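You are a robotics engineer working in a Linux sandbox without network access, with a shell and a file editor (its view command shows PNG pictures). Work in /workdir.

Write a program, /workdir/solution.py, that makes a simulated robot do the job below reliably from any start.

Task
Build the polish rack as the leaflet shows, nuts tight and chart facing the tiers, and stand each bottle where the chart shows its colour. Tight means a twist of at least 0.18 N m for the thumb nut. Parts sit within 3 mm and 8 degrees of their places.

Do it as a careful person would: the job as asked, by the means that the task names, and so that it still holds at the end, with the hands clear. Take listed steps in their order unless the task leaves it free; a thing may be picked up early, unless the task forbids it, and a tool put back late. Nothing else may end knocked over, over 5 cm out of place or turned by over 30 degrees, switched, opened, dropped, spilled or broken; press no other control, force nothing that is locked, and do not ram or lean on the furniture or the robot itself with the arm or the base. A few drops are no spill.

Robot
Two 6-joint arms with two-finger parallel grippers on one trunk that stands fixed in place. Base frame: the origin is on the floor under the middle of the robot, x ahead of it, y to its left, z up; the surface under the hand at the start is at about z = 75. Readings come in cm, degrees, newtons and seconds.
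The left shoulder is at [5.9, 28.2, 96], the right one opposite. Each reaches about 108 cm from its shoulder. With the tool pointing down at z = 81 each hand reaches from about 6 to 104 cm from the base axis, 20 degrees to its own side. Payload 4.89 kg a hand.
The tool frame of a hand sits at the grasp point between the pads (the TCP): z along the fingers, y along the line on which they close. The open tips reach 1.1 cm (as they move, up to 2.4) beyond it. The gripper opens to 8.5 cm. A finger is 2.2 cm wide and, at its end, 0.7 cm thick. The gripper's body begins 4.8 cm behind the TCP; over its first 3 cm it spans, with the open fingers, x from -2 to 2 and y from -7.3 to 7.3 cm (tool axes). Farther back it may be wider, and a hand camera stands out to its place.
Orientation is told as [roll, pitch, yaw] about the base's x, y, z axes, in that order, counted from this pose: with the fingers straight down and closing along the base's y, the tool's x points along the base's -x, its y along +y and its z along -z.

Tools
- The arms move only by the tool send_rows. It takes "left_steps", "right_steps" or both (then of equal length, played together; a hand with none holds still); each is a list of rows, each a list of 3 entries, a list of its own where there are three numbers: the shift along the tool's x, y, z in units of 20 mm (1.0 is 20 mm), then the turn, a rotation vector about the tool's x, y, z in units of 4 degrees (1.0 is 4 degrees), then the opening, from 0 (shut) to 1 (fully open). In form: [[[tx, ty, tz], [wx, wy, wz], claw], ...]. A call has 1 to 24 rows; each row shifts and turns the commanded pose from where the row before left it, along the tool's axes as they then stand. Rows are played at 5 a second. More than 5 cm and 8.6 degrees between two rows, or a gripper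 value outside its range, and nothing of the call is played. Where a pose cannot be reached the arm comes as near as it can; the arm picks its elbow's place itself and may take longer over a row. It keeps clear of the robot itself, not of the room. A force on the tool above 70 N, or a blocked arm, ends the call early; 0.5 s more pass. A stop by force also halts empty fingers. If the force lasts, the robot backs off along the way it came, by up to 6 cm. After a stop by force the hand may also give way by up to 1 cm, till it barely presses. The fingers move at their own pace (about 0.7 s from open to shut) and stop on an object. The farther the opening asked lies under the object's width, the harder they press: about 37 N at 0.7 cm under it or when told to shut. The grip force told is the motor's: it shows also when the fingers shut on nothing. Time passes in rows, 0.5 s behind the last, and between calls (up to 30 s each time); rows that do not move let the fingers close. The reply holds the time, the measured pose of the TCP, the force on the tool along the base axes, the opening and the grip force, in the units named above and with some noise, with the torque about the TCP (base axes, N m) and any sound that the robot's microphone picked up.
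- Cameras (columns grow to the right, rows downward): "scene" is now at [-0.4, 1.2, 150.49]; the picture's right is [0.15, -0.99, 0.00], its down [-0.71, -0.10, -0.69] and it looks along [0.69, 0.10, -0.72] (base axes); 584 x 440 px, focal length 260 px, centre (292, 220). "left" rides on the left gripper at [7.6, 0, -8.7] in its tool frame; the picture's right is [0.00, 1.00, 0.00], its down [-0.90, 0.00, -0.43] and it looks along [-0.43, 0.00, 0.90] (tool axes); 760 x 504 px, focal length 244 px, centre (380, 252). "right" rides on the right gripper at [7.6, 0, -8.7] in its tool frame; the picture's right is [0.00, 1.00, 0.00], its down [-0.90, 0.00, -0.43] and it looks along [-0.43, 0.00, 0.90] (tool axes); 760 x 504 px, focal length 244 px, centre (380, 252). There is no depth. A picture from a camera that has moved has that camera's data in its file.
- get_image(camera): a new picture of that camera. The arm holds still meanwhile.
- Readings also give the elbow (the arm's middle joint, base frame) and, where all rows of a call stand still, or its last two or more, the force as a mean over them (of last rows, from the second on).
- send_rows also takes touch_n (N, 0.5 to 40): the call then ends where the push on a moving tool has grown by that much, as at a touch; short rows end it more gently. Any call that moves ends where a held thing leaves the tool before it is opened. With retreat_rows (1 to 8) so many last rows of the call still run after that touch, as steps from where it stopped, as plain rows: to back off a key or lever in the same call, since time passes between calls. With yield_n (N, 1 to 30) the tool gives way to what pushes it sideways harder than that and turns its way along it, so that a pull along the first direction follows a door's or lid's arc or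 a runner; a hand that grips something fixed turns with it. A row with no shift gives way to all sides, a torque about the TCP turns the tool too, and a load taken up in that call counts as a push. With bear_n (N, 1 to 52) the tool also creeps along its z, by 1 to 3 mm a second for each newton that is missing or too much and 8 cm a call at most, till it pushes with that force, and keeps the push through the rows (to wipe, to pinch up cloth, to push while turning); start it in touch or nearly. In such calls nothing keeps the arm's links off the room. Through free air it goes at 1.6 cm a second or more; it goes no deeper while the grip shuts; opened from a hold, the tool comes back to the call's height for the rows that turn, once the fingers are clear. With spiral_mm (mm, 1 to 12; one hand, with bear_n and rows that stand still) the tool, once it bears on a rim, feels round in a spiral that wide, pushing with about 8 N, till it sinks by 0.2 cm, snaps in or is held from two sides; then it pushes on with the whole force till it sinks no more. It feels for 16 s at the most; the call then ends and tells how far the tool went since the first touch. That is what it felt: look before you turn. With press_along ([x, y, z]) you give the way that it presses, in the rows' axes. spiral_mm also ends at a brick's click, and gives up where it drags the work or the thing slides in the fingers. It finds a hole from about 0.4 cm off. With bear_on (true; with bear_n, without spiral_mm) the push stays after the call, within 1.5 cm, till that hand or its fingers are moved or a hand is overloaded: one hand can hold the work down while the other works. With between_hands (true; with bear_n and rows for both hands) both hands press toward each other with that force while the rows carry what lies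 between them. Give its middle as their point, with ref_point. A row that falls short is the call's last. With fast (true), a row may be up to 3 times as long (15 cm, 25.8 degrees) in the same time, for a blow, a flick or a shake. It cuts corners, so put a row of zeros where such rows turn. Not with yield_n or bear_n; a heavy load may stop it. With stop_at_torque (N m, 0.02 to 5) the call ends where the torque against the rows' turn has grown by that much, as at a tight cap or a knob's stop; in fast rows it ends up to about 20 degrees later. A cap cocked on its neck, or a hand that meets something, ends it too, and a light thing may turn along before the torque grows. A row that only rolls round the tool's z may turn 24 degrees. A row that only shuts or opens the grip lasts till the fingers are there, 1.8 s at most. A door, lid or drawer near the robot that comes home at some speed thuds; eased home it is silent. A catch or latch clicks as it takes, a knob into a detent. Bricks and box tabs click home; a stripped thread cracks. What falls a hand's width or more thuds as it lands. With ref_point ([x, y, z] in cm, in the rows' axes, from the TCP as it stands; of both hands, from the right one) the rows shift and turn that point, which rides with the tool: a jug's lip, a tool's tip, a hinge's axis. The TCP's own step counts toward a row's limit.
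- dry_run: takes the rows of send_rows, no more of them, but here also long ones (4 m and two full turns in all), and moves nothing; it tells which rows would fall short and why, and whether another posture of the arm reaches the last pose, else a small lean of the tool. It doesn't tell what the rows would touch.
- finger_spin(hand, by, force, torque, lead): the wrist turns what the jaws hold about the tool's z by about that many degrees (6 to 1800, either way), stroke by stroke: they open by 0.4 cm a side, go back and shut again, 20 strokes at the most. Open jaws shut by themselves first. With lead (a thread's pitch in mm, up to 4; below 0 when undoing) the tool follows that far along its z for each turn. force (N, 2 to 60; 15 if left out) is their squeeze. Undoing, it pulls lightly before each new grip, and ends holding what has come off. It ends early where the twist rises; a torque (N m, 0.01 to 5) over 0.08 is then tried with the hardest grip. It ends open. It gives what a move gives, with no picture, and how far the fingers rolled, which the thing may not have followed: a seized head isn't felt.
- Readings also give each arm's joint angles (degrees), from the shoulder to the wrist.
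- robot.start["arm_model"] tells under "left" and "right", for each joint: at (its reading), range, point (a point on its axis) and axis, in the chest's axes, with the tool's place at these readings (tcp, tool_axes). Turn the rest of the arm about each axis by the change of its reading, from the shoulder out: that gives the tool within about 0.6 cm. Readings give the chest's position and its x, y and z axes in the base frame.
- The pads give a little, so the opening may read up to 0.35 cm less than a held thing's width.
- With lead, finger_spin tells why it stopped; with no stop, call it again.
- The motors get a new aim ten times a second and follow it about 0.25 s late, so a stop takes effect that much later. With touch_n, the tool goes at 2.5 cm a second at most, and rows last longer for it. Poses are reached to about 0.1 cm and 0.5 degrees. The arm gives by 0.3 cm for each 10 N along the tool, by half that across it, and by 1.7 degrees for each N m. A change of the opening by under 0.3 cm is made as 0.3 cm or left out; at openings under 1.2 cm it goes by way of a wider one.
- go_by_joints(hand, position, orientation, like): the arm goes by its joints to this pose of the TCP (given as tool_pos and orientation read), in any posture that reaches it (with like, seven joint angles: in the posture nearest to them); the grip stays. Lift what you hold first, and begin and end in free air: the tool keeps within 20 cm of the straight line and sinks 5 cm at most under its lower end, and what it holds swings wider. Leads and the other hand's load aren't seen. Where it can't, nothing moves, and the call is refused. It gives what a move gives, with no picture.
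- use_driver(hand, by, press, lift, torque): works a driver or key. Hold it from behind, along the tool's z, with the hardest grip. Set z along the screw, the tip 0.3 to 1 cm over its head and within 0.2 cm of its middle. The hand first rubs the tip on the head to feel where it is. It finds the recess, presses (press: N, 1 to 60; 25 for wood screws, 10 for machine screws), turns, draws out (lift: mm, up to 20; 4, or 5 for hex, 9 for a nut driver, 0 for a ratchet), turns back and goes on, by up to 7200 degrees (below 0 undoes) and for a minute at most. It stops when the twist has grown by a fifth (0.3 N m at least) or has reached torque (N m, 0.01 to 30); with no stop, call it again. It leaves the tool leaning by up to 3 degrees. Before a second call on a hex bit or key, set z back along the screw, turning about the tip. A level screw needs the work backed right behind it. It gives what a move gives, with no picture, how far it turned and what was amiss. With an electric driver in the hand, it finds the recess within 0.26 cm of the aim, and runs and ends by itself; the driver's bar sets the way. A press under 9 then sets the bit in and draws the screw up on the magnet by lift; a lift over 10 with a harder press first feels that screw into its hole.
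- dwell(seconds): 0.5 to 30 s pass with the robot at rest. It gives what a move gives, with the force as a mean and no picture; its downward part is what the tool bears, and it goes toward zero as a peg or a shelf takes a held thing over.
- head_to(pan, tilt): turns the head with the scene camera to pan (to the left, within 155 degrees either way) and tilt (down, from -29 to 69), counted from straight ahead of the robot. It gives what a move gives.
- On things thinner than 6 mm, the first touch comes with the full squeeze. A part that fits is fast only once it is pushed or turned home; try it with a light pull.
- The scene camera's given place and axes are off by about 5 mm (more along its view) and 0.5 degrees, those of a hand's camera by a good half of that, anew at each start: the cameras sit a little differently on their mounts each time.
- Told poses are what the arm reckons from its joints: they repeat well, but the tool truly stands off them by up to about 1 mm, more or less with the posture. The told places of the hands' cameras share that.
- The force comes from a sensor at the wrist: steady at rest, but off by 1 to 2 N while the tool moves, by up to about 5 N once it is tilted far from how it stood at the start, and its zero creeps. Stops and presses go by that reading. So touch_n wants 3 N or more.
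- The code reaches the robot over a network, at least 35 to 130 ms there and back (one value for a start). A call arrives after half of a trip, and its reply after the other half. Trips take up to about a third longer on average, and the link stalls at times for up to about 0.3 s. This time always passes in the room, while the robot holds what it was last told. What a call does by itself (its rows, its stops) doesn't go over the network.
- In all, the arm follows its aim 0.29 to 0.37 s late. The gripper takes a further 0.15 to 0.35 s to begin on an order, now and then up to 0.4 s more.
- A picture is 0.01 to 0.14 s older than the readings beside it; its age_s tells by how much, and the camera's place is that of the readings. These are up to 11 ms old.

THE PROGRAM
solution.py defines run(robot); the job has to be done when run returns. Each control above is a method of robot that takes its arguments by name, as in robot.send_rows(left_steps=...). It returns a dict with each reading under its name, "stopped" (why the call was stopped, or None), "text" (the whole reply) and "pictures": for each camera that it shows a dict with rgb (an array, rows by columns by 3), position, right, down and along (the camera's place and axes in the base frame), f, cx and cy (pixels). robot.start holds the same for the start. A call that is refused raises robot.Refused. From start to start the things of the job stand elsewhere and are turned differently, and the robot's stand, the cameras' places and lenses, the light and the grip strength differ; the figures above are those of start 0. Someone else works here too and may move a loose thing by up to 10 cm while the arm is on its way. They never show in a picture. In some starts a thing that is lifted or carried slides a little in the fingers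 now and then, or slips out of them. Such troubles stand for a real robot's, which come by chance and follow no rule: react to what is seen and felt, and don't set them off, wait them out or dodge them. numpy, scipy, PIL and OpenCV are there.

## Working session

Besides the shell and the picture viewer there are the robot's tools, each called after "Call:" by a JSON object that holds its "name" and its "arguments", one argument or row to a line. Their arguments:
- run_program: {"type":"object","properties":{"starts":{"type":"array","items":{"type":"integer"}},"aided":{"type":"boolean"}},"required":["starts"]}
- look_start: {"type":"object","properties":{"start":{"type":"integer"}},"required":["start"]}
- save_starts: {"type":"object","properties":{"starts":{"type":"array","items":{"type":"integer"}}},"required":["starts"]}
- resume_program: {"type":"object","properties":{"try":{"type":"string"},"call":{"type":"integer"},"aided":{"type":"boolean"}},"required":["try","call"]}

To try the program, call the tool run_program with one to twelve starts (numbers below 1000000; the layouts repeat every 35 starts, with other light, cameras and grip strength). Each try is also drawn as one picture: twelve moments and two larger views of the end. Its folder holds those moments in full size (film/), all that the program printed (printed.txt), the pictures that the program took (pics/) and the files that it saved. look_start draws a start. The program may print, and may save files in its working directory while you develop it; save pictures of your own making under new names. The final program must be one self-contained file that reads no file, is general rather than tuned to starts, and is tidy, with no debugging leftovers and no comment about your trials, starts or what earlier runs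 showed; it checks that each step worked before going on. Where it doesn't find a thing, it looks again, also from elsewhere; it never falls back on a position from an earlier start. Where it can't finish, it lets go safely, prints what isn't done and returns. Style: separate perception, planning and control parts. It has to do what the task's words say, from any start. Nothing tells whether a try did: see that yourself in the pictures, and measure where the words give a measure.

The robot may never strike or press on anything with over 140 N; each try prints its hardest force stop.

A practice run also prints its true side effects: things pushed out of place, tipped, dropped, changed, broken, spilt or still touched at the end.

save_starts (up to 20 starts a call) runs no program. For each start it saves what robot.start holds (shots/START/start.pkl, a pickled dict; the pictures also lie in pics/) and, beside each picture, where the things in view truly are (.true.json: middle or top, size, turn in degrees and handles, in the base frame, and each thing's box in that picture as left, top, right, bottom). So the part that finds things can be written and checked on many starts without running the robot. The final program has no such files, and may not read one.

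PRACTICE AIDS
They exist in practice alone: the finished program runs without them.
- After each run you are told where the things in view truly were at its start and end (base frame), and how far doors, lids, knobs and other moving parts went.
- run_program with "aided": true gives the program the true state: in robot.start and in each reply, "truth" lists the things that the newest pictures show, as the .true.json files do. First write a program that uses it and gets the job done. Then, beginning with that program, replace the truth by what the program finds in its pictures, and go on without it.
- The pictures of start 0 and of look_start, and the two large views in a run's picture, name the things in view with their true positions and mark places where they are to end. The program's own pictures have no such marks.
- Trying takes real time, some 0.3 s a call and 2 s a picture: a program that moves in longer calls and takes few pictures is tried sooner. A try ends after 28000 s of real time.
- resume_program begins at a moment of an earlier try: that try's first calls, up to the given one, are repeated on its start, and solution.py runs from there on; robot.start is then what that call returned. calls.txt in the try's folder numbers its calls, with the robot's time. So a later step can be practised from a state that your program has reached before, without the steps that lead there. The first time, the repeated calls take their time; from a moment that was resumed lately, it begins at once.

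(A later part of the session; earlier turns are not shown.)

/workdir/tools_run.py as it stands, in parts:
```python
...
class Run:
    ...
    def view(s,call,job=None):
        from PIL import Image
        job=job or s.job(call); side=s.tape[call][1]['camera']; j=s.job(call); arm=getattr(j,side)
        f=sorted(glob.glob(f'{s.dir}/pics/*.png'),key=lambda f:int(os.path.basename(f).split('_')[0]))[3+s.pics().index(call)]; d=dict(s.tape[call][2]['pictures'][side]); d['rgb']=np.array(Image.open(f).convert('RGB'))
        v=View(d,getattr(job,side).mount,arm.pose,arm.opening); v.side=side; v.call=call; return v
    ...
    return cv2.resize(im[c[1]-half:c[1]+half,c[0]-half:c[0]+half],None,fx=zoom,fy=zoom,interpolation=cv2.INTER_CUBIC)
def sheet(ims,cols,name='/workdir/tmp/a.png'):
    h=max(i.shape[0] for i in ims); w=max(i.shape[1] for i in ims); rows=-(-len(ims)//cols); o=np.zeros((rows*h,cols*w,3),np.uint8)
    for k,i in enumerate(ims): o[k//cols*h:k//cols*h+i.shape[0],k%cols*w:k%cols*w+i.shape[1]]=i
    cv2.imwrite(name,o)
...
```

Call:
{"name": "run_program", "arguments": {
  "starts": [281,282,283,284,285,290,292,293,294,295,297,298]
}}

```text
start 281: the program ran to its end; ended at 1065 s after 522 calls; force stops 0; side effects: none; picture: runs/026_start281/film.png
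truly, at the start (base frame, cm): slotted rack base middle [58.9, 5.9, 75.8], turned -2.0 degrees; stepped side middle [62.4, 46.9, 84.4], turned -87.0 degrees; stepped side middle [62.6, 42.5, 84.4], turned -87.0 degrees; bottle tier middle [62.9, 36.6, 76.9], turned 2.0 degrees; bottle tier middle [63.2, 29.3, 76.9], turned 3.0 degrees; bottle tier middle [72.7, 18.7, 76.8], turned -177.0 degrees; gel polish bottle middle [60.3, -22.5, 79.5], turned -18.0 degrees; gel polish bottle middle [56.7, -16.5, 79.5], turned -44.0 degrees; gel polish bottle middle [75.3, -29.9, 78.1], turned -42.0 degrees; gel polish bottle middle [54.9, -23.9, 79.5], turned -74.0 degrees; gel polish bottle middle [62.1, -10.9, 79.5], turned -91.0 degrees; gel polish bottle middle [43.9, -23.6, 76.3], turned 68.0 degrees; gel polish bottle middle [67.8, -4.1, 77.2], turned 176.0 degrees; gel polish bottle middle [68.1, -23.9, 79.5], turned -74.0 degrees; gel polish bottle middle [66.7, -17.6, 79.5], turned 60.0 degrees; colour chart middle [61.5, -35.7, 81.1], turned 180.0 degrees
truly, at the end (base frame, cm): slotted rack base middle [59.0, 6.0, 75.8], turned -2.0 degrees; stepped side middle [50.7, 6.2, 83.6], turned -2.0 degrees; stepped side middle [67.3, 5.8, 83.6], turned -2.0 degrees; bottle tier middle [59.1, 9.2, 85.6], turned -1.0 degrees; bottle tier middle [59.0, 4.7, 82.4], turned -1.0 degrees; bottle tier middle [58.8, 0.1, 79.2], turned -1.0 degrees; gel polish bottle middle [54.3, 0.2, 82.4], turned 71.0 degrees; gel polish bottle middle [58.9, 0.0, 82.4], turned 45.0 degrees; gel polish bottle middle [63.5, -0.1, 82.4], turned -72.0 degrees; gel polish bottle middle [54.5, 4.7, 85.6], turned 15.0 degrees; gel polish bottle middle [59.0, 4.6, 85.6], turned -3.0 degrees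; gel polish bottle middle [63.6, 4.5, 85.6], turned 6.0 degrees; gel polish bottle middle [54.6, 9.4, 88.8], turned -14.0 degrees; gel polish bottle middle [59.2, 9.3, 88.8], turned 14.0 degrees; gel polish bottle middle [63.8, 9.1, 88.8], turned 148.0 degrees; colour chart middle [59.2, 12.9, 94.8], turned -1.0 degrees
right side: the purple bottle has slid in the fingers
right side: the purple bottle has slid in the fingers
middle tier: the tier is not where it was
A nut is tightened to 0.32 N m.
A nut is tightened to 0.27 N m.
The rack is built and all bottles stand in their places.

start 282: the program ran to its end; ended at 938 s after 497 calls; force stops 0; side effects: none; picture: runs/026_start282/film.png
truly, at the start (base frame, cm): slotted rack base middle [69.5, 5.0, 75.8], turned -90.0 degrees; stepped side middle [63.7, 46.3, 84.4], turned -87.0 degrees; stepped side middle [63.9, 41.8, 84.4], turned -87.0 degrees; bottle tier middle [64.2, 35.9, 76.9], turned 2.0 degrees; bottle tier middle [64.6, 28.6, 76.9], turned 3.0 degrees; bottle tier middle [71.4, 21.2, 76.9], turned 178.0 degrees; gel polish bottle middle [56.8, -30.4, 79.5], turned -49.0 degrees; gel polish bottle middle [49.3, -13.9, 76.4], turned 72.0 degrees; gel polish bottle middle [73.1, -17.7, 79.5], turned -86.0 degrees; gel polish bottle middle [63.1, -23.9, 79.5], turned 78.0 degrees; gel polish bottle middle [71.8, -11.8, 79.5], turned -136.0 degrees; gel polish bottle middle [66.5, -17.7, 79.5], turned -98.0 degrees; gel polish bottle middle [59.9, -17.7, 79.5], turned -86.0 degrees; gel polish bottle middle [74.3, -25.2, 79.5], turned 119.0 degrees; gel polish bottle middle [65.1, -11.4, 79.5], turned 147.0 degrees; colour chart middle [66.5, -35.7, 81.1], turned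 180.0 degrees
truly, at the end (base frame, cm): slotted rack base middle [69.5, 5.0, 75.8], turned -90.0 degrees; stepped side middle [69.6, 13.3, 83.6], turned -90.0 degrees; stepped side middle [69.5, -3.3, 83.6], turned -90.0 degrees; bottle tier middle [72.8, 5.0, 85.6], turned -90.0 degrees; bottle tier middle [68.2, 5.0, 82.4], turned -91.0 degrees; bottle tier middle [63.5, 5.0, 79.2], turned 90.0 degrees; gel polish bottle middle [63.6, 9.7, 82.4], turned -49.0 degrees; gel polish bottle middle [63.4, 5.0, 82.4], turned -81.0 degrees; gel polish bottle middle [63.5, 0.4, 82.4], turned -85.0 degrees; gel polish bottle middle [68.1, 9.6, 85.6], turned 78.0 degrees; gel polish bottle middle [68.2, 4.9, 85.6], turned -137.0 degrees; gel polish bottle middle [68.2, 0.3, 85.6], turned -99.0 degrees; gel polish bottle middle [72.7, 9.7, 88.8], turned -83.0 degrees; gel polish bottle middle [72.8, 4.9, 88.8], turned 118.0 degrees; gel polish bottle middle [72.8, 0.3, 88.8], turned 146.0 degrees; colour chart middle [76.5, 4.9, 94.8], turned -90.0 degrees
chart: the chart has slid in the fingers
A nut is tightened to 0.28 N m.
A nut is tightened to 0.29 N m.
yellow bottle: the yellow bottle has slipped out of the fingers
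The rack is built and all bottles stand in their places.

start 283: the program ran to its end; ended at 962 s after 482 calls; force stops 0; side effects: none; picture: runs/026_start283/film.png
truly, at the start (base frame, cm): slotted rack base middle [53.7, 1.0, 75.8], turned 1.0 degrees; stepped side middle [54.6, 41.9, 84.4], turned -88.0 degrees; stepped side middle [54.7, 37.4, 84.4], turned -88.0 degrees; bottle tier middle [57.7, 32.6, 76.9], turned -173.0 degrees; bottle tier middle [55.1, 24.3, 76.9], turned 2.0 degrees; bottle tier middle [65.4, 15.4, 76.9], turned 168.0 degrees; gel polish bottle middle [65.9, -33.9, 79.5], turned -150.0 degrees; gel polish bottle middle [50.1, -9.1, 77.2], turned -12.0 degrees; gel polish bottle middle [60.9, -22.4, 79.5], turned -19.0 degrees; gel polish bottle middle [49.9, -28.9, 79.5], turned -74.0 degrees; gel polish bottle middle [64.2, -14.0, 79.5], turned 167.0 degrees; gel polish bottle middle [55.9, -23.9, 79.5], turned 91.0 degrees; gel polish bottle middle [40.1, -24.4, 76.3], turned 96.0 degrees; gel polish bottle middle [64.7, -27.8, 79.5], turned -115.0 degrees; gel polish bottle middle [58.0, -14.8, 79.5], turned -19.0 degrees; colour chart middle [56.5, -40.7, 81.1], turned 180.0 degrees
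truly, at the end (base frame, cm): slotted rack base middle [53.7, 0.9, 75.8], turned 1.0 degrees; stepped side middle [45.4, 0.9, 83.6], turned 0.0 degrees; stepped side middle [62.0, 1.0, 83.6], turned 0.0 degrees; bottle tier middle [53.7, 4.1, 85.6], turned 1.0 degrees; bottle tier middle [53.7, -0.4, 82.4], turned 0.0 degrees; bottle tier middle [53.8, -5.1, 79.2], turned -180.0 degrees; gel polish bottle middle [49.1, -5.1, 82.4], turned 120.0 degrees; gel polish bottle middle [53.7, -5.0, 82.4], turned 148.0 degrees; gel polish bottle middle [58.4, -5.0, 82.4], turned 71.0 degrees; gel polish bottle middle [49.0, -0.5, 85.6], turned 17.0 degrees; gel polish bottle middle [53.7, -0.4, 85.6], turned -102.0 degrees; gel polish bottle middle [58.3, -0.4, 85.6], turned -178.0 degrees; gel polish bottle middle [49.0, 4.1, 88.8], turned 85.0 degrees; gel polish bottle middle [53.7, 4.1, 88.8], turned -24.0 degrees; gel polish bottle middle [58.2, 4.1, 88.8], turned -108.0 degrees; colour chart middle [53.7, 7.8, 94.8], turned 1.0 degrees
A nut is tightened to 0.30 N m.
A nut is tightened to 0.29 N m.
The rack is built and all bottles stand in their places.

start 284: the program ran to its end; ended at 914 s after 457 calls; force stops 0; side effects: none; picture: runs/026_start284/film.png
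truly, at the start (base frame, cm): slotted rack base middle [69.3, 5.0, 75.8], turned -91.0 degrees; stepped side middle [68.9, 48.3, 84.4], turned -101.0 degrees; stepped side middle [68.1, 43.9, 84.4], turned -101.0 degrees; bottle tier middle [67.0, 38.1, 76.9], turned -12.0 degrees; bottle tier middle [65.6, 31.0, 76.9], turned -11.0 degrees; bottle tier middle [57.0, 24.6, 76.9], turned 170.0 degrees; gel polish bottle middle [65.1, -25.1, 79.5], turned -11.0 degrees; gel polish bottle middle [59.2, -11.2, 79.5], turned -97.0 degrees; gel polish bottle middle [55.5, -17.0, 79.5], turned 47.0 degrees; gel polish bottle middle [66.5, -30.4, 79.5], turned -61.0 degrees; gel polish bottle middle [55.8, -24.8, 79.5], turned -58.0 degrees; gel polish bottle middle [65.9, -17.3, 79.5], turned -97.0 degrees; gel polish bottle middle [55.9, -30.7, 79.5], turned -21.0 degrees; gel polish bottle middle [73.5, -24.0, 79.5], turned -109.0 degrees; gel polish bottle middle [71.1, -16.0, 79.5], turned 99.0 degrees; colour chart middle [66.1, -35.3, 81.1], turned -179.0 degrees
truly, at the end (base frame, cm): slotted rack base middle [69.4, 4.8, 75.8], turned -91.0 degrees; stepped side middle [69.6, 13.1, 83.6], turned -91.0 degrees; stepped side middle [69.3, -3.4, 83.6], turned -91.0 degrees; bottle tier middle [72.7, 4.8, 85.6], turned 89.0 degrees; bottle tier middle [68.1, 4.9, 82.4], turned 89.0 degrees; bottle tier middle [63.5, 4.9, 79.2], turned -91.0 degrees; gel polish bottle middle [63.6, 9.5, 82.4], turned -12.0 degrees; gel polish bottle middle [63.5, 4.9, 82.4], turned -98.0 degrees; gel polish bottle middle [63.5, 0.3, 82.4], turned 46.0 degrees; gel polish bottle middle [68.2, 9.4, 85.6], turned -62.0 degrees; gel polish bottle middle [68.1, 4.9, 85.6], turned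 -58.0 degrees; gel polish bottle middle [68.1, 0.3, 85.6], turned -98.0 degrees; gel polish bottle middle [72.8, 9.5, 88.8], turned -22.0 degrees; gel polish bottle middle [72.7, 4.8, 88.8], turned -110.0 degrees; gel polish bottle middle [72.6, 0.3, 88.8], turned 97.0 degrees; colour chart middle [76.4, 4.7, 94.8], turned -91.0 degrees
A nut is tightened to 0.40 N m.
A nut is tightened to 0.31 N m.
The rack is built and all bottles stand in their places.

start 285: the program ran to its end; ended at 894 s after 435 calls; force stops 0; side effects: none; picture: runs/026_start285/film.png
truly, at the start (base frame, cm): slotted rack base middle [59.8, 10.6, 75.8], turned -4.0 degrees; stepped side middle [64.4, 50.3, 84.4], turned -91.0 degrees; stepped side middle [64.4, 45.8, 84.4], turned -91.0 degrees; bottle tier middle [64.3, 39.9, 76.9], turned -2.0 degrees; bottle tier middle [64.2, 32.6, 76.9], turned -1.0 degrees; bottle tier middle [57.0, 26.3, 76.9], turned -2.0 degrees; gel polish bottle middle [68.9, -23.0, 79.5], turned 128.0 degrees; gel polish bottle middle [55.0, -5.2, 79.5], turned -96.0 degrees; gel polish bottle middle [68.4, -11.0, 79.5], turned -84.0 degrees; gel polish bottle middle [61.9, -18.8, 79.5], turned -67.0 degrees; gel polish bottle middle [68.2, -4.8, 79.5], turned -108.0 degrees; gel polish bottle middle [61.8, -11.2, 79.5], turned -96.0 degrees; gel polish bottle middle [55.2, -11.4, 79.5], turned -84.0 degrees; gel polish bottle middle [70.9, -15.7, 79.5], turned -22.0 degrees; gel polish bottle middle [61.6, -5.0, 79.5], turned -108.0 degrees; colour chart middle [62.3, -29.2, 81.1], turned -178.0 degrees
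truly, at the end (base frame, cm): slotted rack base middle [59.8, 10.7, 75.8], turned -4.0 degrees; stepped side middle [51.5, 11.3, 83.6], turned -4.0 degrees; stepped side middle [68.1, 10.2, 83.6], turned -4.0 degrees; bottle tier middle [60.0, 14.0, 85.6], turned -4.0 degrees; bottle tier middle [59.7, 9.4, 82.4], turned -4.0 degrees; bottle tier middle [59.4, 4.8, 79.2], turned -4.0 degrees; gel polish bottle middle [54.8, 5.2, 82.4], turned -146.0 degrees; gel polish bottle middle [59.5, 4.9, 82.4], turned -11.0 degrees; gel polish bottle middle [64.0, 4.6, 82.4], turned 2.0 degrees; gel polish bottle middle [55.1, 9.8, 85.6], turned 19.0 degrees; gel polish bottle middle [59.8, 9.5, 85.6], turned -22.0 degrees; gel polish bottle middle [64.4, 9.2, 85.6], turned -11.0 degrees; gel polish bottle middle [55.4, 14.2, 88.8], turned -178.0 degrees; gel polish bottle middle [59.9, 14.1, 88.8], turned 112.0 degrees; gel polish bottle middle [64.6, 13.8, 88.8], turned -23.0 degrees; colour chart middle [60.4, 17.6, 94.8], turned -4.0 degrees
A nut is tightened to 0.27 N m.
A nut is tightened to 0.33 N m.
The rack is built and all bottles stand in their places.

start 290: the program ran to its end; ended at 895 s after 474 calls; force stops 0; side effects: none; picture: runs/026_start290/film.png
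truly, at the start (base frame, cm): slotted rack base middle [61.3, 10.6, 75.8], turned -90.0 degrees; stepped side middle [65.7, 51.7, 84.4], turned -91.0 degrees; stepped side middle [65.6, 47.2, 84.4], turned -91.0 degrees; bottle tier middle [65.5, 41.3, 76.9], turned -2.0 degrees; bottle tier middle [65.3, 34.0, 76.9], turned -1.0 degrees; bottle tier middle [65.2, 26.7, 76.9], turned 0.0 degrees; gel polish bottle middle [65.0, -19.4, 79.5], turned 109.0 degrees; gel polish bottle middle [59.9, -6.5, 79.5], turned -98.0 degrees; gel polish bottle middle [73.1, -12.7, 79.5], turned -86.0 degrees; gel polish bottle middle [59.9, -17.2, 79.5], turned -165.0 degrees; gel polish bottle middle [73.1, -6.5, 79.5], turned -110.0 degrees; gel polish bottle middle [66.5, -12.7, 79.5], turned -98.0 degrees; gel polish bottle middle [80.0, -26.1, 78.4], turned 115.0 degrees; gel polish bottle middle [73.1, -18.9, 79.5], turned -74.0 degrees; gel polish bottle middle [66.5, -6.5, 79.5], turned -110.0 degrees; colour chart middle [66.5, -30.7, 81.1], turned 180.0 degrees
truly, at the end (base frame, cm): slotted rack base middle [61.4, 10.6, 75.8], turned -90.0 degrees; stepped side middle [61.5, 18.9, 83.6], turned -91.0 degrees; stepped side middle [61.4, 2.3, 83.6], turned -90.0 degrees; bottle tier middle [64.7, 10.6, 85.6], turned 90.0 degrees; bottle tier middle [60.1, 10.6, 82.4], turned -90.0 degrees; bottle tier middle [55.5, 10.7, 79.2], turned 90.0 degrees; gel polish bottle middle [55.6, 15.3, 82.4], turned 108.0 degrees; gel polish bottle middle [55.5, 10.7, 82.4], turned -99.0 degrees; gel polish bottle middle [55.5, 6.1, 82.4], turned -87.0 degrees; gel polish bottle middle [60.2, 15.2, 85.6], turned -166.0 degrees; gel polish bottle middle [60.1, 10.7, 85.6],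 turned -110.0 degrees; gel polish bottle middle [60.1, 6.0, 85.6], turned -99.0 degrees; gel polish bottle middle [64.7, 15.1, 88.8], turned 122.0 degrees; gel polish bottle middle [64.7, 10.6, 88.8], turned -78.0 degrees; gel polish bottle middle [64.8, 6.0, 88.8], turned -125.0 degrees; colour chart middle [68.4, 10.5, 94.8], turned -90.0 degrees
left side: the side has slid in the fingers
A nut is tightened to 0.35 N m.
A nut is tightened to 0.29 N m.
pink bottle: the pink bottle has slid in the fingers
The rack is built and all bottles stand in their places.

start 292: the program ran to its end; ended at 1095 s after 556 calls; force stops 0; side effects: none; picture: runs/026_start292/film.png
truly, at the start (base frame, cm): slotted rack base middle [69.5, 10.0, 75.8], turned -90.0 degrees; stepped side middle [71.8, 51.8, 84.4], turned -97.0 degrees; stepped side middle [71.3, 47.3, 84.4], turned -97.0 degrees; bottle tier middle [70.5, 41.5, 76.9], turned -8.0 degrees; bottle tier middle [69.6, 34.2, 76.9], turned -7.0 degrees; bottle tier middle [65.0, 26.5, 76.9], turned -7.0 degrees; gel polish bottle middle [68.3, -18.8, 79.5], turned -95.0 degrees; gel polish bottle middle [54.8, 1.3, 76.3], turned -177.0 degrees; gel polish bottle middle [76.9, -12.1, 79.5], turned 47.0 degrees; gel polish bottle middle [57.7, -17.5, 79.5], turned 160.0 degrees; gel polish bottle middle [75.0, -5.1, 79.5], turned 62.0 degrees; gel polish bottle middle [65.7, -11.5, 79.5], turned 131.0 degrees; gel polish bottle middle [49.3, -13.9, 76.3], turned -96.0 degrees; gel polish bottle middle [74.4, -19.1, 79.5], turned 108.0 degrees; gel polish bottle middle [66.5, -6.5, 79.5], turned -110.0 degrees; colour chart middle [66.5, -30.7, 81.1], turned 180.0 degrees
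truly, at the end (base frame, cm): slotted rack base middle [69.6, 10.0, 75.8], turned -90.0 degrees; stepped side middle [69.7, 18.3, 83.6], turned -91.0 degrees; stepped side middle [69.5, 1.7, 83.6], turned -91.0 degrees; bottle tier middle [72.9, 10.0, 85.6], turned -90.0 degrees; bottle tier middle [68.3, 10.1, 82.4], turned -91.0 degrees; bottle tier middle [63.6, 10.1, 79.2], turned -90.0 degrees; gel polish bottle middle [63.7, 14.7, 82.4], turned -95.0 degrees; gel polish bottle middle [63.6, 10.1, 82.4], turned 22.0 degrees; gel polish bottle middle [63.7, 5.5, 82.4], turned 47.0 degrees; gel polish bottle middle [68.3, 14.6, 85.6], turned 160.0 degrees; gel polish bottle middle [68.3, 10.0, 85.6], turned 16.0 degrees; gel polish bottle middle [68.3, 5.4, 85.6], turned 130.0 degrees; gel polish bottle middle [73.0, 14.7, 88.8], turned -143.0 degrees; gel polish bottle middle [72.9, 10.0, 88.8], turned 108.0 degrees; gel polish bottle middle [72.8, 5.5, 88.8], turned -66.0 degrees; colour chart middle [76.5, 9.8, 94.8], turned -90.0 degrees
A nut is tightened to 0.28 N m.
A nut is tightened to 0.26 N m.
The rack is built and all bottles stand in their places.

start 293: the program ran to its end; ended at 997 s after 493 calls; force stops 0; side effects: none; picture: runs/026_start293/film.png
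truly, at the start (base frame, cm): slotted rack base middle [54.5, 5.0, 75.8], turned -90.0 degrees; stepped side middle [52.9, 47.1, 84.4], turned -95.0 degrees; stepped side middle [52.5, 42.6, 84.4], turned -95.0 degrees; bottle tier middle [55.3, 36.6, 76.9], turned -177.0 degrees; bottle tier middle [51.4, 29.5, 76.9], turned -5.0 degrees; bottle tier middle [50.8, 22.2, 76.9], turned -4.0 degrees; gel polish bottle middle [59.9, -29.9, 79.5], turned -77.0 degrees; gel polish bottle middle [35.1, -29.2, 76.4], turned 90.0 degrees; gel polish bottle middle [45.3, -12.3, 79.5], turned -29.0 degrees; gel polish bottle middle [44.9, -23.9, 79.5], turned -74.0 degrees; gel polish bottle middle [60.4, -9.7, 79.5], turned -144.0 degrees; gel polish bottle middle [58.9, -18.7, 79.5], turned -100.0 degrees; gel polish bottle middle [43.7, -17.2, 79.5], turned 114.0 degrees; gel polish bottle middle [59.5, -24.5, 79.5], turned -109.0 degrees; gel polish bottle middle [51.5, -11.5, 79.5], turned -110.0 degrees; colour chart middle [51.5, -35.7, 81.1], turned 180.0 degrees
truly, at the end (base frame, cm): slotted rack base middle [54.6, 5.0, 75.8], turned -90.0 degrees; stepped side middle [54.7, 13.3, 83.6], turned -91.0 degrees; stepped side middle [54.6, -3.3, 83.6], turned -91.0 degrees; bottle tier middle [57.9, 5.0, 85.6], turned 90.0 degrees; bottle tier middle [53.3, 5.0, 82.4], turned 90.0 degrees; bottle tier middle [48.7, 5.1, 79.2], turned 90.0 degrees; gel polish bottle middle [48.7, 9.7, 82.4], turned -77.0 degrees; gel polish bottle middle [48.7, 5.2, 82.4], turned -19.0 degrees; gel polish bottle middle [48.6, 0.5, 82.4], turned -30.0 degrees; gel polish bottle middle [53.3, 9.7, 85.6], turned -75.0 degrees; gel polish bottle middle [53.3, 5.0, 85.6], turned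 155.0 degrees; gel polish bottle middle [53.3, 0.5, 85.6], turned -100.0 degrees; gel polish bottle middle [58.0, 9.5, 88.8], turned -93.0 degrees; gel polish bottle middle [58.0, 5.0, 88.8], turned -108.0 degrees; gel polish bottle middle [57.9, 0.4, 88.8], turned -110.0 degrees; colour chart middle [61.6, 4.9, 94.8], turned -90.0 degrees
A nut is tightened to 0.29 N m.
A nut is tightened to 0.31 N m.
purple bottle: the purple bottle has slipped out of the fingers
The rack is built and all bottles stand in their places.

start 294: the program ran to its end; ended at 990 s after 530 calls; force stops 0; side effects: none; picture: runs/026_start294/film.png
truly, at the start (base frame, cm): slotted rack base middle [63.3, 9.6, 75.8], turned -87.0 degrees; stepped side middle [57.1, 51.3, 84.4], turned -87.0 degrees; stepped side middle [57.3, 46.8, 84.4], turned -87.0 degrees; bottle tier middle [57.7, 40.9, 76.9], turned 2.0 degrees; bottle tier middle [58.1, 33.6, 76.9], turned 3.0 degrees; bottle tier middle [58.6, 26.3, 76.9], turned 4.0 degrees; gel polish bottle middle [52.2, -25.9, 79.5], turned -100.0 degrees; gel polish bottle middle [52.6, -5.9, 79.5], turned 133.0 degrees; gel polish bottle middle [75.0, -24.0, 78.4], turned -82.0 degrees; gel polish bottle middle [62.2, -26.1, 79.5], turned 122.0 degrees; gel polish bottle middle [68.1, -9.7, 79.5], turned 49.0 degrees; gel polish bottle middle [61.5, -12.7, 79.5], turned -98.0 degrees; gel polish bottle middle [54.9, -12.7, 79.5], turned -86.0 degrees; gel polish bottle middle [71.0, -18.9, 79.5], turned -62.0 degrees; gel polish bottle middle [60.7, -7.2, 79.5], turned 158.0 degrees; colour chart middle [61.5, -30.7, 81.1], turned 180.0 degrees
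truly, at the end (base frame, cm): slotted rack base middle [63.4, 9.6, 75.8], turned -87.0 degrees; stepped side middle [63.0, 17.9, 83.6], turned -88.0 degrees; stepped side middle [63.7, 1.3, 83.6], turned -88.0 degrees; bottle tier middle [66.6, 9.7, 85.6], turned -88.0 degrees; bottle tier middle [62.0, 9.5, 82.4], turned -87.0 degrees; bottle tier middle [57.4, 9.3, 79.2], turned -87.0 degrees; gel polish bottle middle [57.1, 13.9, 82.4], turned -97.0 degrees; gel polish bottle middle [57.4, 9.3, 82.4], turned 130.0 degrees; gel polish bottle middle [57.7, 4.7, 82.4], turned -30.0 degrees; gel polish bottle middle [61.7, 14.0, 85.6], turned 125.0 degrees; gel polish bottle middle [62.0, 9.5, 85.6], turned 52.0 degrees; gel polish bottle middle [62.2, 5.0, 85.6], turned -95.0 degrees; gel polish bottle middle [66.3, 14.4, 88.8], turned -83.0 degrees; gel polish bottle middle [66.5, 9.7, 88.8], turned -56.0 degrees; gel polish bottle middle [66.8, 5.1, 88.8], turned 173.0 degrees; colour chart middle [70.3, 9.9, 94.8], turned -87.0 degrees
right side: the side has slid in the fingers
middle tier: the fingers met something on their way to the tier
A nut is tightened to 0.32 N m.
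A nut is tightened to 0.29 N m.
black bottle: the black bottle has slipped out of the fingers
black bottle: the black bottle has slipped out of the fingers
The rack is built and all bottles stand in their places.

start 295: the program ran to its end; ended at 870 s after 440 calls; force stops 0; side effects: none; picture: runs/026_start295/film.png
truly, at the start (base frame, cm): slotted rack base middle [54.5, 15.0, 75.8], turned -90.0 degrees; stepped side middle [49.2, 57.7, 84.4], turned -90.0 degrees; stepped side middle [49.2, 53.2, 84.4], turned -90.0 degrees; bottle tier middle [49.3, 47.3, 76.9], turned -1.0 degrees; bottle tier middle [49.3, 40.0, 76.9], turned 0.0 degrees; bottle tier middle [49.4, 32.7, 76.9], turned 1.0 degrees; gel polish bottle middle [51.5, -13.9, 79.5], turned -110.0 degrees; gel polish bottle middle [43.6, -2.1, 79.5], turned 45.0 degrees; gel polish bottle middle [58.1, -7.7, 79.5], turned -86.0 degrees; gel polish bottle middle [43.2, -15.3, 79.5], turned -130.0 degrees; gel polish bottle middle [56.8, -2.6, 79.5], turned 12.0 degrees; gel polish bottle middle [51.5, -7.7, 79.5], turned -98.0 degrees; gel polish bottle middle [43.3, -8.7, 79.5], turned 175.0 degrees; gel polish bottle middle [58.1, -13.9, 79.5], turned -74.0 degrees; gel polish bottle middle [51.5, -1.5, 79.5], turned -110.0 degrees; colour chart middle [51.5, -25.7, 81.1], turned 180.0 degrees
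truly, at the end (base frame, cm): slotted rack base middle [54.5, 15.1, 75.8], turned -90.0 degrees; stepped side middle [54.6, 23.4, 83.6], turned -91.0 degrees; stepped side middle [54.5, 6.8, 83.6], turned -91.0 degrees; bottle tier middle [57.8, 15.1, 85.6], turned 90.0 degrees; bottle tier middle [53.2, 15.2, 82.4], turned 90.0 degrees; bottle tier middle [48.6, 15.2, 79.2], turned 90.0 degrees; gel polish bottle middle [48.6, 19.8, 82.4], turned -110.0 degrees; gel polish bottle middle [48.5, 15.3, 82.4], turned 45.0 degrees; gel polish bottle middle [48.5, 10.6, 82.4], turned -86.0 degrees; gel polish bottle middle [53.1, 19.8, 85.6], turned -130.0 degrees; gel polish bottle middle [53.2, 15.2, 85.6], turned 56.0 degrees; gel polish bottle middle [53.2, 10.6, 85.6], turned -98.0 degrees; gel polish bottle middle [57.9, 19.8, 88.8], turned 175.0 degrees; gel polish bottle middle [57.8, 15.1, 88.8], turned -74.0 degrees; gel polish bottle middle [57.8, 10.6, 88.8], turned -111.0 degrees; colour chart middle [61.5, 14.9, 94.8], turned -90.0 degrees
A nut is tightened to 0.29 N m.
A nut is tightened to 0.27 N m.
The rack is built and all bottles stand in their places.

start 297: the program ran to its end; ended at 1422 s after 729 calls; force stops 0; side effects: none; picture: runs/026_start297/film.png
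truly, at the start (base frame, cm): slotted rack base middle [59.9, -4.2, 75.8], turned -179.0 degrees; stepped side middle [56.2, 36.4, 84.4], turned -88.0 degrees; stepped side middle [56.3, 31.9, 84.4], turned -88.0 degrees; bottle tier middle [60.3, 26.4, 76.9], turned 177.0 degrees; bottle tier middle [56.9, 18.7, 76.9], turned 2.0 degrees; bottle tier middle [57.2, 11.4, 76.9], turned 3.0 degrees; gel polish bottle middle [61.5, -33.9, 79.5], turned -110.0 degrees; gel polish bottle middle [55.4, -15.0, 77.1], turned 133.0 degrees; gel polish bottle middle [68.1, -27.7, 79.5], turned -86.0 degrees; gel polish bottle middle [51.6, -36.4, 79.5], turned 162.0 degrees; gel polish bottle middle [70.6, -20.6, 79.5], turned -45.0 degrees; gel polish bottle middle [61.5, -27.7, 79.5], turned -98.0 degrees; gel polish bottle middle [54.9, -27.7, 79.5], turned -86.0 degrees; gel polish bottle middle [71.1, -39.0, 79.5], turned -106.0 degrees; gel polish bottle middle [60.3, -22.7, 79.5], turned -48.0 degrees; colour chart middle [61.5, -45.7, 81.1], turned 180.0 degrees
truly, at the end (base frame, cm): slotted rack base middle [59.9, -4.3, 75.8], turned -179.0 degrees; stepped side middle [51.6, -4.4, 83.6], turned 0.0 degrees; stepped side middle [68.2, -4.3, 83.6], turned 0.0 degrees; bottle tier middle [59.8, -1.2, 85.6], turned -180.0 degrees; bottle tier middle [59.9, -5.8, 82.4], turned 0.0 degrees; bottle tier middle [60.0, -10.3, 79.2], turned 0.0 degrees; gel polish bottle middle [55.4, -10.4, 82.4], turned 161.0 degrees; gel polish bottle middle [60.0, -10.4, 82.4], turned -109.0 degrees; gel polish bottle middle [64.6, -10.2, 82.4], turned 7.0 degrees; gel polish bottle middle [55.3, -5.8, 85.6], turned -108.0 degrees; gel polish bottle middle [59.9, -5.7, 85.6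], turned 46.0 degrees; gel polish bottle middle [64.5, -5.7, 85.6], turned -8.0 degrees; gel polish bottle middle [55.2, -1.2, 88.8], turned 16.0 degrees; gel polish bottle middle [59.8, -1.3, 88.8], turned -16.0 degrees; gel polish bottle middle [64.5, -1.1, 88.8], turned 58.0 degrees; colour chart middle [59.9, 2.5, 94.8], turned 0.0 degrees
left side: the side has slipped out of the fingers
left side: the side has slid in the fingers
left nut: the nut has slipped out of the fingers
A nut is tightened to 0.28 N m.
A nut is tightened to 0.26 N m.
purple bottle: the purple bottle does not go into its place
purple bottle: the purple bottle has not stayed in its place
purple bottle: there is no way to take the purple bottle
The rack is built and all bottles stand in their places.

start 298: the program ran to its end; ended at 903 s after 470 calls; force stops 0; side effects: none; picture: runs/026_start298/film.png
truly, at the start (base frame, cm): slotted rack base middle [69.5, 5.0, 75.8], turned -90.0 degrees; stepped side middle [67.5, 46.7, 84.4], turned -86.0 degrees; stepped side middle [67.7, 42.2, 84.4], turned -86.0 degrees; bottle tier middle [68.1, 36.3, 76.9], turned 3.0 degrees; bottle tier middle [68.5, 29.0, 76.9], turned 4.0 degrees; bottle tier middle [69.0, 21.8, 76.9], turned 5.0 degrees; gel polish bottle middle [66.4, -23.4, 79.5], turned -111.0 degrees; gel polish bottle middle [54.8, -3.5, 76.4], turned -5.0 degrees; gel polish bottle middle [76.0, -16.9, 79.5], turned -44.0 degrees; gel polish bottle middle [59.8, -23.3, 79.5], turned -75.0 degrees; gel polish bottle middle [73.1, -11.0, 79.5], turned -111.0 degrees; gel polish bottle middle [66.4, -17.2, 79.5], turned -99.0 degrees; gel polish bottle middle [56.0, -30.4, 79.5], turned 142.0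 degrees; gel polish bottle middle [73.0, -23.4, 79.5], turned -75.0 degrees; gel polish bottle middle [67.6, -12.6, 79.5], turned 84.0 degrees; colour chart middle [66.2, -35.2, 81.1], turned 179.0 degrees
truly, at the end (base frame, cm): slotted rack base middle [69.5, 5.0, 75.8], turned -90.0 degrees; stepped side middle [69.6, 13.3, 83.6], turned -91.0 degrees; stepped side middle [69.4, -3.3, 83.6], turned -91.0 degrees; bottle tier middle [72.7, 5.0, 85.6], turned 89.0 degrees; bottle tier middle [68.2, 5.0, 82.4], turned 89.0 degrees; bottle tier middle [63.6, 5.1, 79.2], turned 89.0 degrees; gel polish bottle middle [63.7, 9.7, 82.4], turned -112.0 degrees; gel polish bottle middle [63.6, 5.1, 82.4], turned -57.0 degrees; gel polish bottle middle [63.6, 0.5, 82.4], turned -46.0 degrees; gel polish bottle middle [68.2, 9.6, 85.6], turned -76.0 degrees; gel polish bottle middle [68.2, 5.0, 85.6], turned -142.0 degrees; gel polish bottle middle [68.0, 0.4, 85.6], turned -100.0 degrees; gel polish bottle middle [72.8, 9.6, 88.8], turned 141.0 degrees; gel polish bottle middle [72.8, 5.0, 88.8], turned -76.0 degrees; gel polish bottle middle [72.7, 0.4, 88.8], turned 23.0 degrees; colour chart middle [76.5, 4.9, 94.8], turned -91.0 degrees
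A nut is tightened to 0.32 N m.
A nut is tightened to 0.40 N m.
The rack is built and all bottles stand in their places.
```

```bash
cd /workdir; cat > tmp/z2.py <<'E'
import sys,glob,os,json,cv2,numpy as np
ims=[]
for d in sorted(glob.glob(f'/workdir/runs/{sys.argv[1]}_start*')):
    fs=sorted(glob.glob(d+'/pics/*.png'),key=lambda f:int(os.path.basename(f).split('_')[0]))
    im=cv2.imread(fs[-1]); h,w=im.shape[:2]
    c=im[0:400,130:630].copy()
    cv2.putText(c,d[-3:],(5,25),0,0.8,(0,0,255),2); ims.append(c)
cols=4; h,w=ims[0].shape[:2]; rows=-(-len(ims)//cols); o=np.zeros((rows*h,cols*w,3),np.uint8)
for k,i in enumerate(ims): o[k//cols*h:(k//cols+1)*h,k%cols*w:(k%cols+1)*w]=i
cv2.imwrite('/workdir/tmp/a.png',o)
E
python3 tmp/z2.py 026; ls runs/026_start297 runs/026_start297/film
```

```text
runs/026_start297:
calls.txt
film
film.png
pics
printed.txt
solution.py

runs/026_start297/film:
00_0s.png
01_47s.png
02_115s.png
03_169s.png
04_246s.png
05_341s.png
06_471s.png
07_649s.png
08_892s.png
09_1058s.png
10_1246s.png
11_1422s.png
```

View /workdir/tmp/a.png

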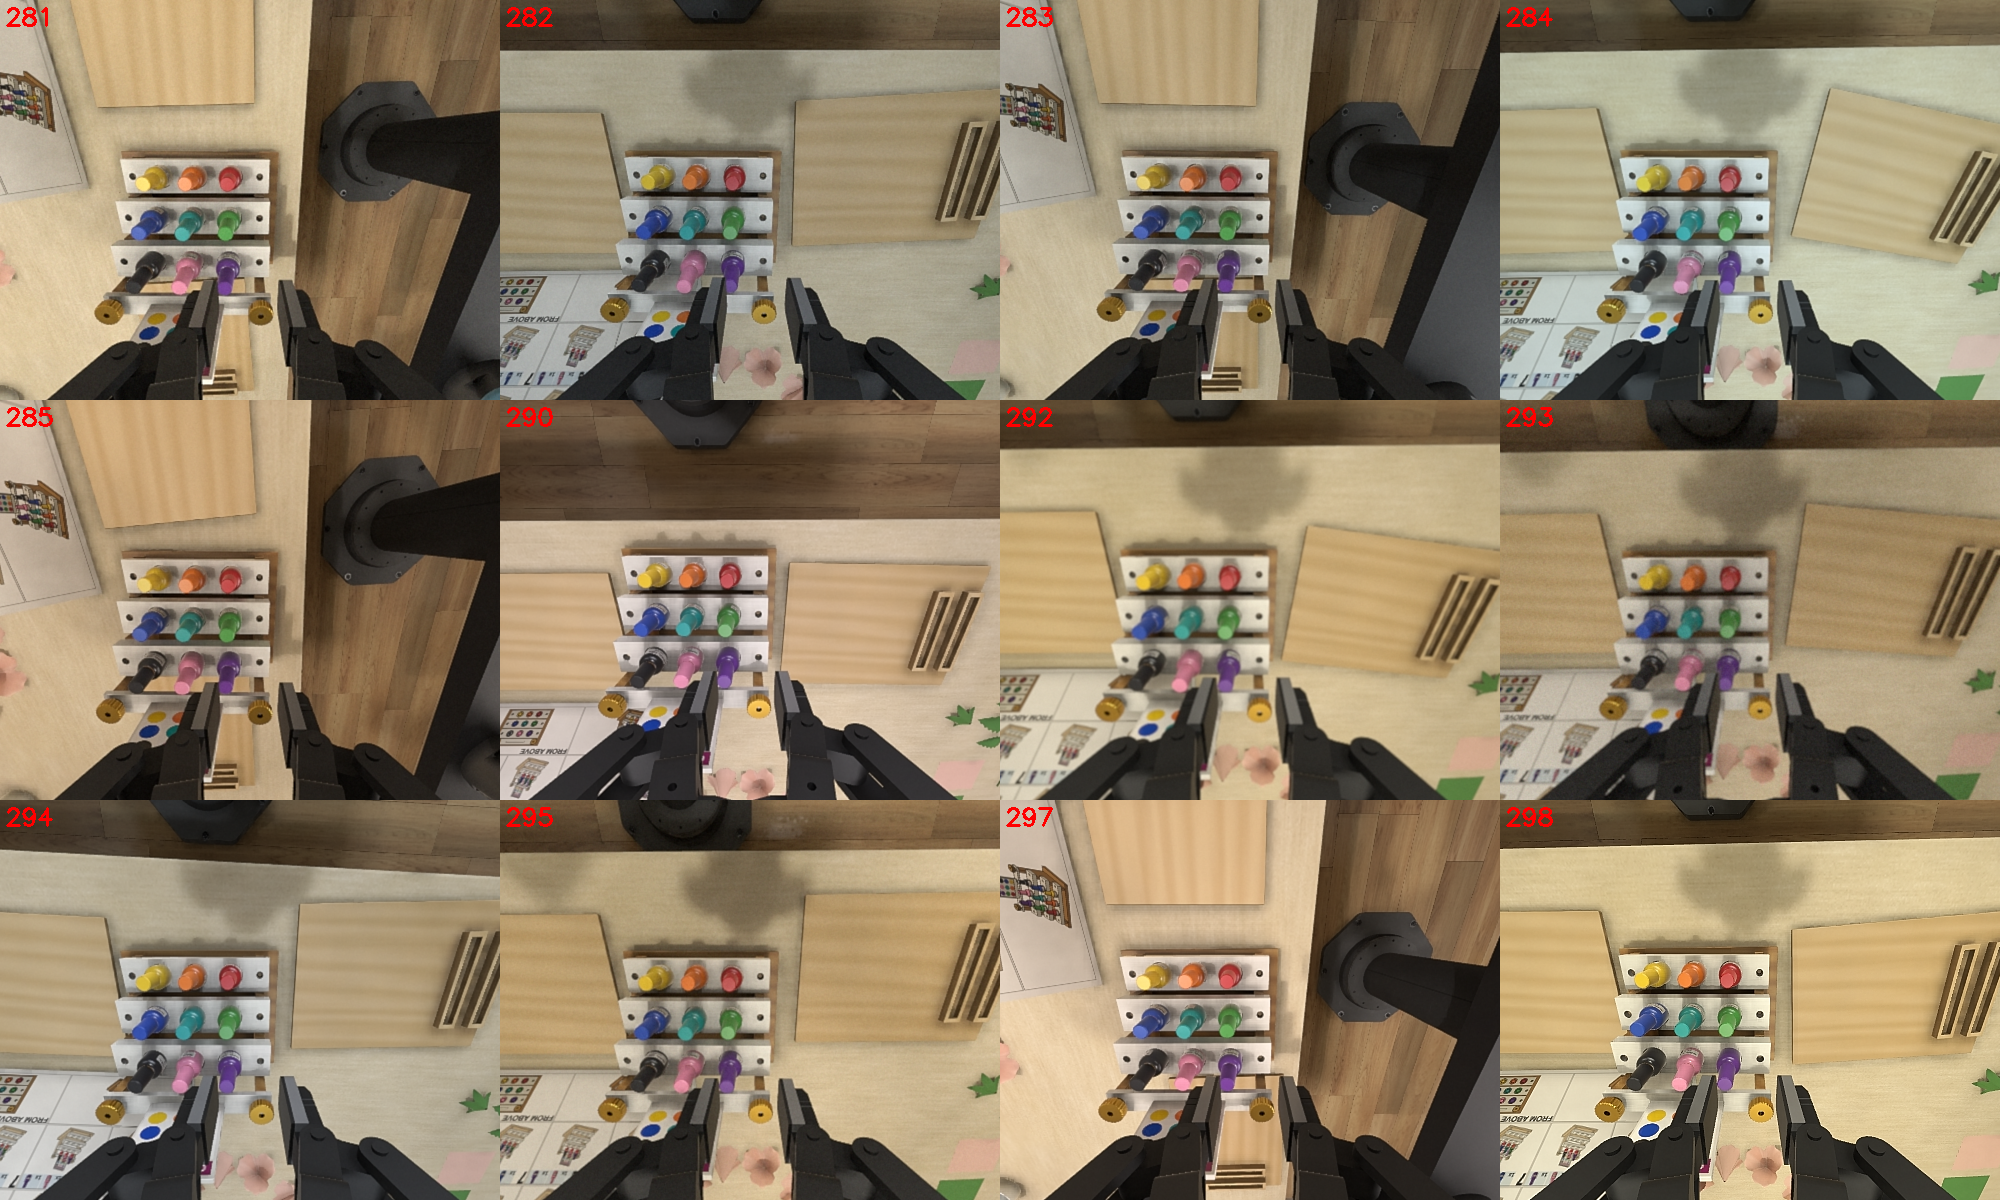

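```bash
cd /workdir; cat runs/026_start297/printed.txt; ls runs/026_start297/pics | grep png | tr '\n' ' ' | cut -c1-3000; echo; grep get_image runs/026_start297/calls.txt | awk '{printf "%s:%s ", NR+2, $2}'
```

```text
left side: the side has slipped out of the fingers
left side: the side has slid in the fingers
left nut: the nut has slipped out of the fingers
A nut is tightened to 0.28 N m.
A nut is tightened to 0.26 N m.
purple bottle: the purple bottle does not go into its place
purple bottle: the purple bottle has not stayed in its place
purple bottle: there is no way to take the purple bottle
The rack is built and all bottles stand in their places.
000_left.png 000_right.png 000_scene.png 002_left.png 004_right.png 008_left.png 011_left.png 013_left.png 015_left.png 018_left.png 020_left.png 024_right.png 028_right.png 030_right.png 032_right.png 035_right.png 037_right.png 040_right.png 042_right.png 048_right.png 051_right.png 060_left.png 062_left.png 068_left.png 071_left.png 078_left.png 080_left.png 083_left.png 089_left.png 094_left.png 097_left.png 099_left.png 102_left.png 104_left.png 109_left.png 112_left.png 119_left.png 121_left.png 126_left.png 132_left.png 134_left.png 140_left.png 142_left.png 149_left.png 151_left.png 153_left.png 159_left.png 161_left.png 168_left.png 170_left.png 172_left.png 178_left.png 180_left.png 187_left.png 189_left.png 191_left.png 196_left.png 199_left.png 205_left.png 209_right.png 211_right.png 216_right.png 220_right.png 226_right.png 230_right.png 232_right.png 237_right.png 242_right.png 244_right.png 246_right.png 249_right.png 251_right.png 253_right.png 258_right.png 261_right.png 332_right.png 334_right.png 336_right.png 341_right.png 343_right.png 461_right.png 463_right.png 465_right.png 470_right.png 473_right.png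 478_right.png 480_right.png 482_right.png 488_right.png 491_right.png 496_right.png 498_right.png 500_right.png 505_right.png 508_right.png 513_right.png 516_right.png 522_right.png 524_right.png 529_right.png 532_right.png 537_right.png 539_right.png 541_right.png 543_right.png 547_left.png 549_left.png 551_left.png 554_right.png 556_right.png 558_right.png 560_right.png 562_right.png 564_right.png 567_left.png 570_left.png 572_left.png 574_left.png 576_left.png 578_left.png 581_right.png 583_right.png 585_right.png 587_right.png 589_right.png 591_right.png 593_right.png 595_right.png 597_right.png 599_right.png 601_right.png 603_right.png 607_left.png 609_left.png 611_left.png 613_left.png 615_left.png 617_left.png 620_right.png 622_right.png 624_right.png 626_right.png 628_right.png 630_right.png 634_left.png 642_left.png 649_left.png 651_left.png 656_left.png 658_left.png 664_left.png 666_left.png 671_left.png 674_left.png 680_left.png 683_right.png 685_right.png 690_right.png 692_right.png 697_right.png 699_right.png 701_right.png 706_right.png 708_right.png 713_right.png 715_right.png 717_right.png 723_right.png 725_right.png 730_right.png 732_right.png 734_right.png 739_right.png 741_right.png 746_right.png 748_right.png 750_right.png 755_right.png 757_right.png 763_right.png 765_right.png 767_right.png 772_right.png 774_right.png 779_right.png 782_right.png 784_right.png 

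3:2.0 4:3.9 5:12.0 6:17.6 7:19.5 8:21.3 9:24.5 10:26.3 11:33.0 12:39.6 13:41.5 14:43.4 15:46.7 16:48.5 17:81.9 18:83.3 19:90.7 20:96.5 21:109.0 22:110.5 23:118.2 24:122.7 25:132.9 26:137.6 27:139.1 28:146.6 29:153.0 30:154.8 31:156.5 32:169.1 33:170.7 34:177.9 35:184.2 36:196.2 37:197.7 38:205.1 39:211.9 40:213.3 41:220.8 42:225.3 43:235.3 44:240.1 45:241.5 46:249.0 47:253.4 48:263.7 49:267.0 50:268.4 51:275.9 52:280.3 53:290.0 54:293.2 55:294.6 56:302.0 57:306.2 58:316.0 59:322.8 60:324.2 61:332.3 62:340.9 63:351.4 64:359.6 65:361.0 66:369.0 67:374.3 68:376.3 69:378.1 70:379.8 71:386.6 72:388.2 73:396.2 74:401.5 75:589.9 76:595.8 77:597.2 78:605.1 79:610.5 80:852.6 81:857.3 82:858.7 83:866.5 84:873.8 85:881.0 86:885.9 87:887.3 88:895.0 89:902.1 90:909.4 91:914.2 92:915.6 93:923.3 94:930.0 95:950.8 96:957.6 97:966.5 98:967.9 99:975.7 100:982.6 101:990.1 102:994.9 103:997.8 104:999.4 105:1009.3 106:1011.8 107:1013.6 108:1024.2 109:1026.4 110:1028.1 111:1033.3 112:1038.8 113:1041.7 114:1055.6 115:1057.7 116:1059.7 117:1061.7 118:1063.8 119:1066.0 120:1073.0 121:1075.0 122:1077.1 123:1079.3 124:1081.3 125:1083.6 126:1093.1 127:1095.3 128:1097.0 129:1102.1 130:1107.4 131:1110.3 132:1122.0 133:1124.1 134:1126.1 135:1128.2 136:1130.2 137:1132.5 138:1139.6 139:1141.7 140:1143.7 141:1145.8 142:1147.8 143:1150.1 144:1169.8 145:1185.3 146:1202.4 147:1203.8 148:1210.6 149:1215.9 150:1226.6 151:1228.0 152:1235.3 153:1242.2 154:1249.2 155:1257.9 156:1259.3 157:1267.0 158:1272.1 159:1279.3 160:1284.2 161:1285.7 162:1292.9 163:1298.3 164:1305.6 165:1310.4 166:1311.8 167:1319.4 168:1324.5 169:1331.5 170:1335.9 171:1337.3 172:1344.5 173:1349.6 174:1357.0 175:1361.8 176:1363.2 177:1370.5 178:1375.4 179:1382.7 180:1387.3 181:1388.8 182:1395.9 183:1400.8 184:1408.3 185:1415.6 186:1417.2 
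```

```bash
cd /workdir; cat > tmp/z3.py <<'E'
import sys,glob,os,cv2,numpy as np
d=f'/workdir/runs/{sys.argv[1]}/pics/'; ims=[]
for n in sys.argv[2:]:
    f=glob.glob(d+f'{int(n):03d}_*.png')[0]; im=cv2.imread(f)[20:400,130:630].copy(); cv2.putText(im,os.path.basename(f),(5,25),0,0.7,(0,0,255),2); ims.append(im)
cols=4; h,w=ims[0].shape[:2]; rows=-(-len(ims)//cols); o=np.zeros((rows*h,cols*w,3),np.uint8)
for k,i in enumerate(ims): o[k//cols*h:(k//cols+1)*h,k%cols*w:(k%cols+1)*w]=i
cv2.imwrite('/workdir/tmp/a.png',o)
E
python3 tmp/z3.py 026_start297 500 505 508 513 516 522 524 529 532 537 539 634 642 649 651 656
```

```text
(no output)
```

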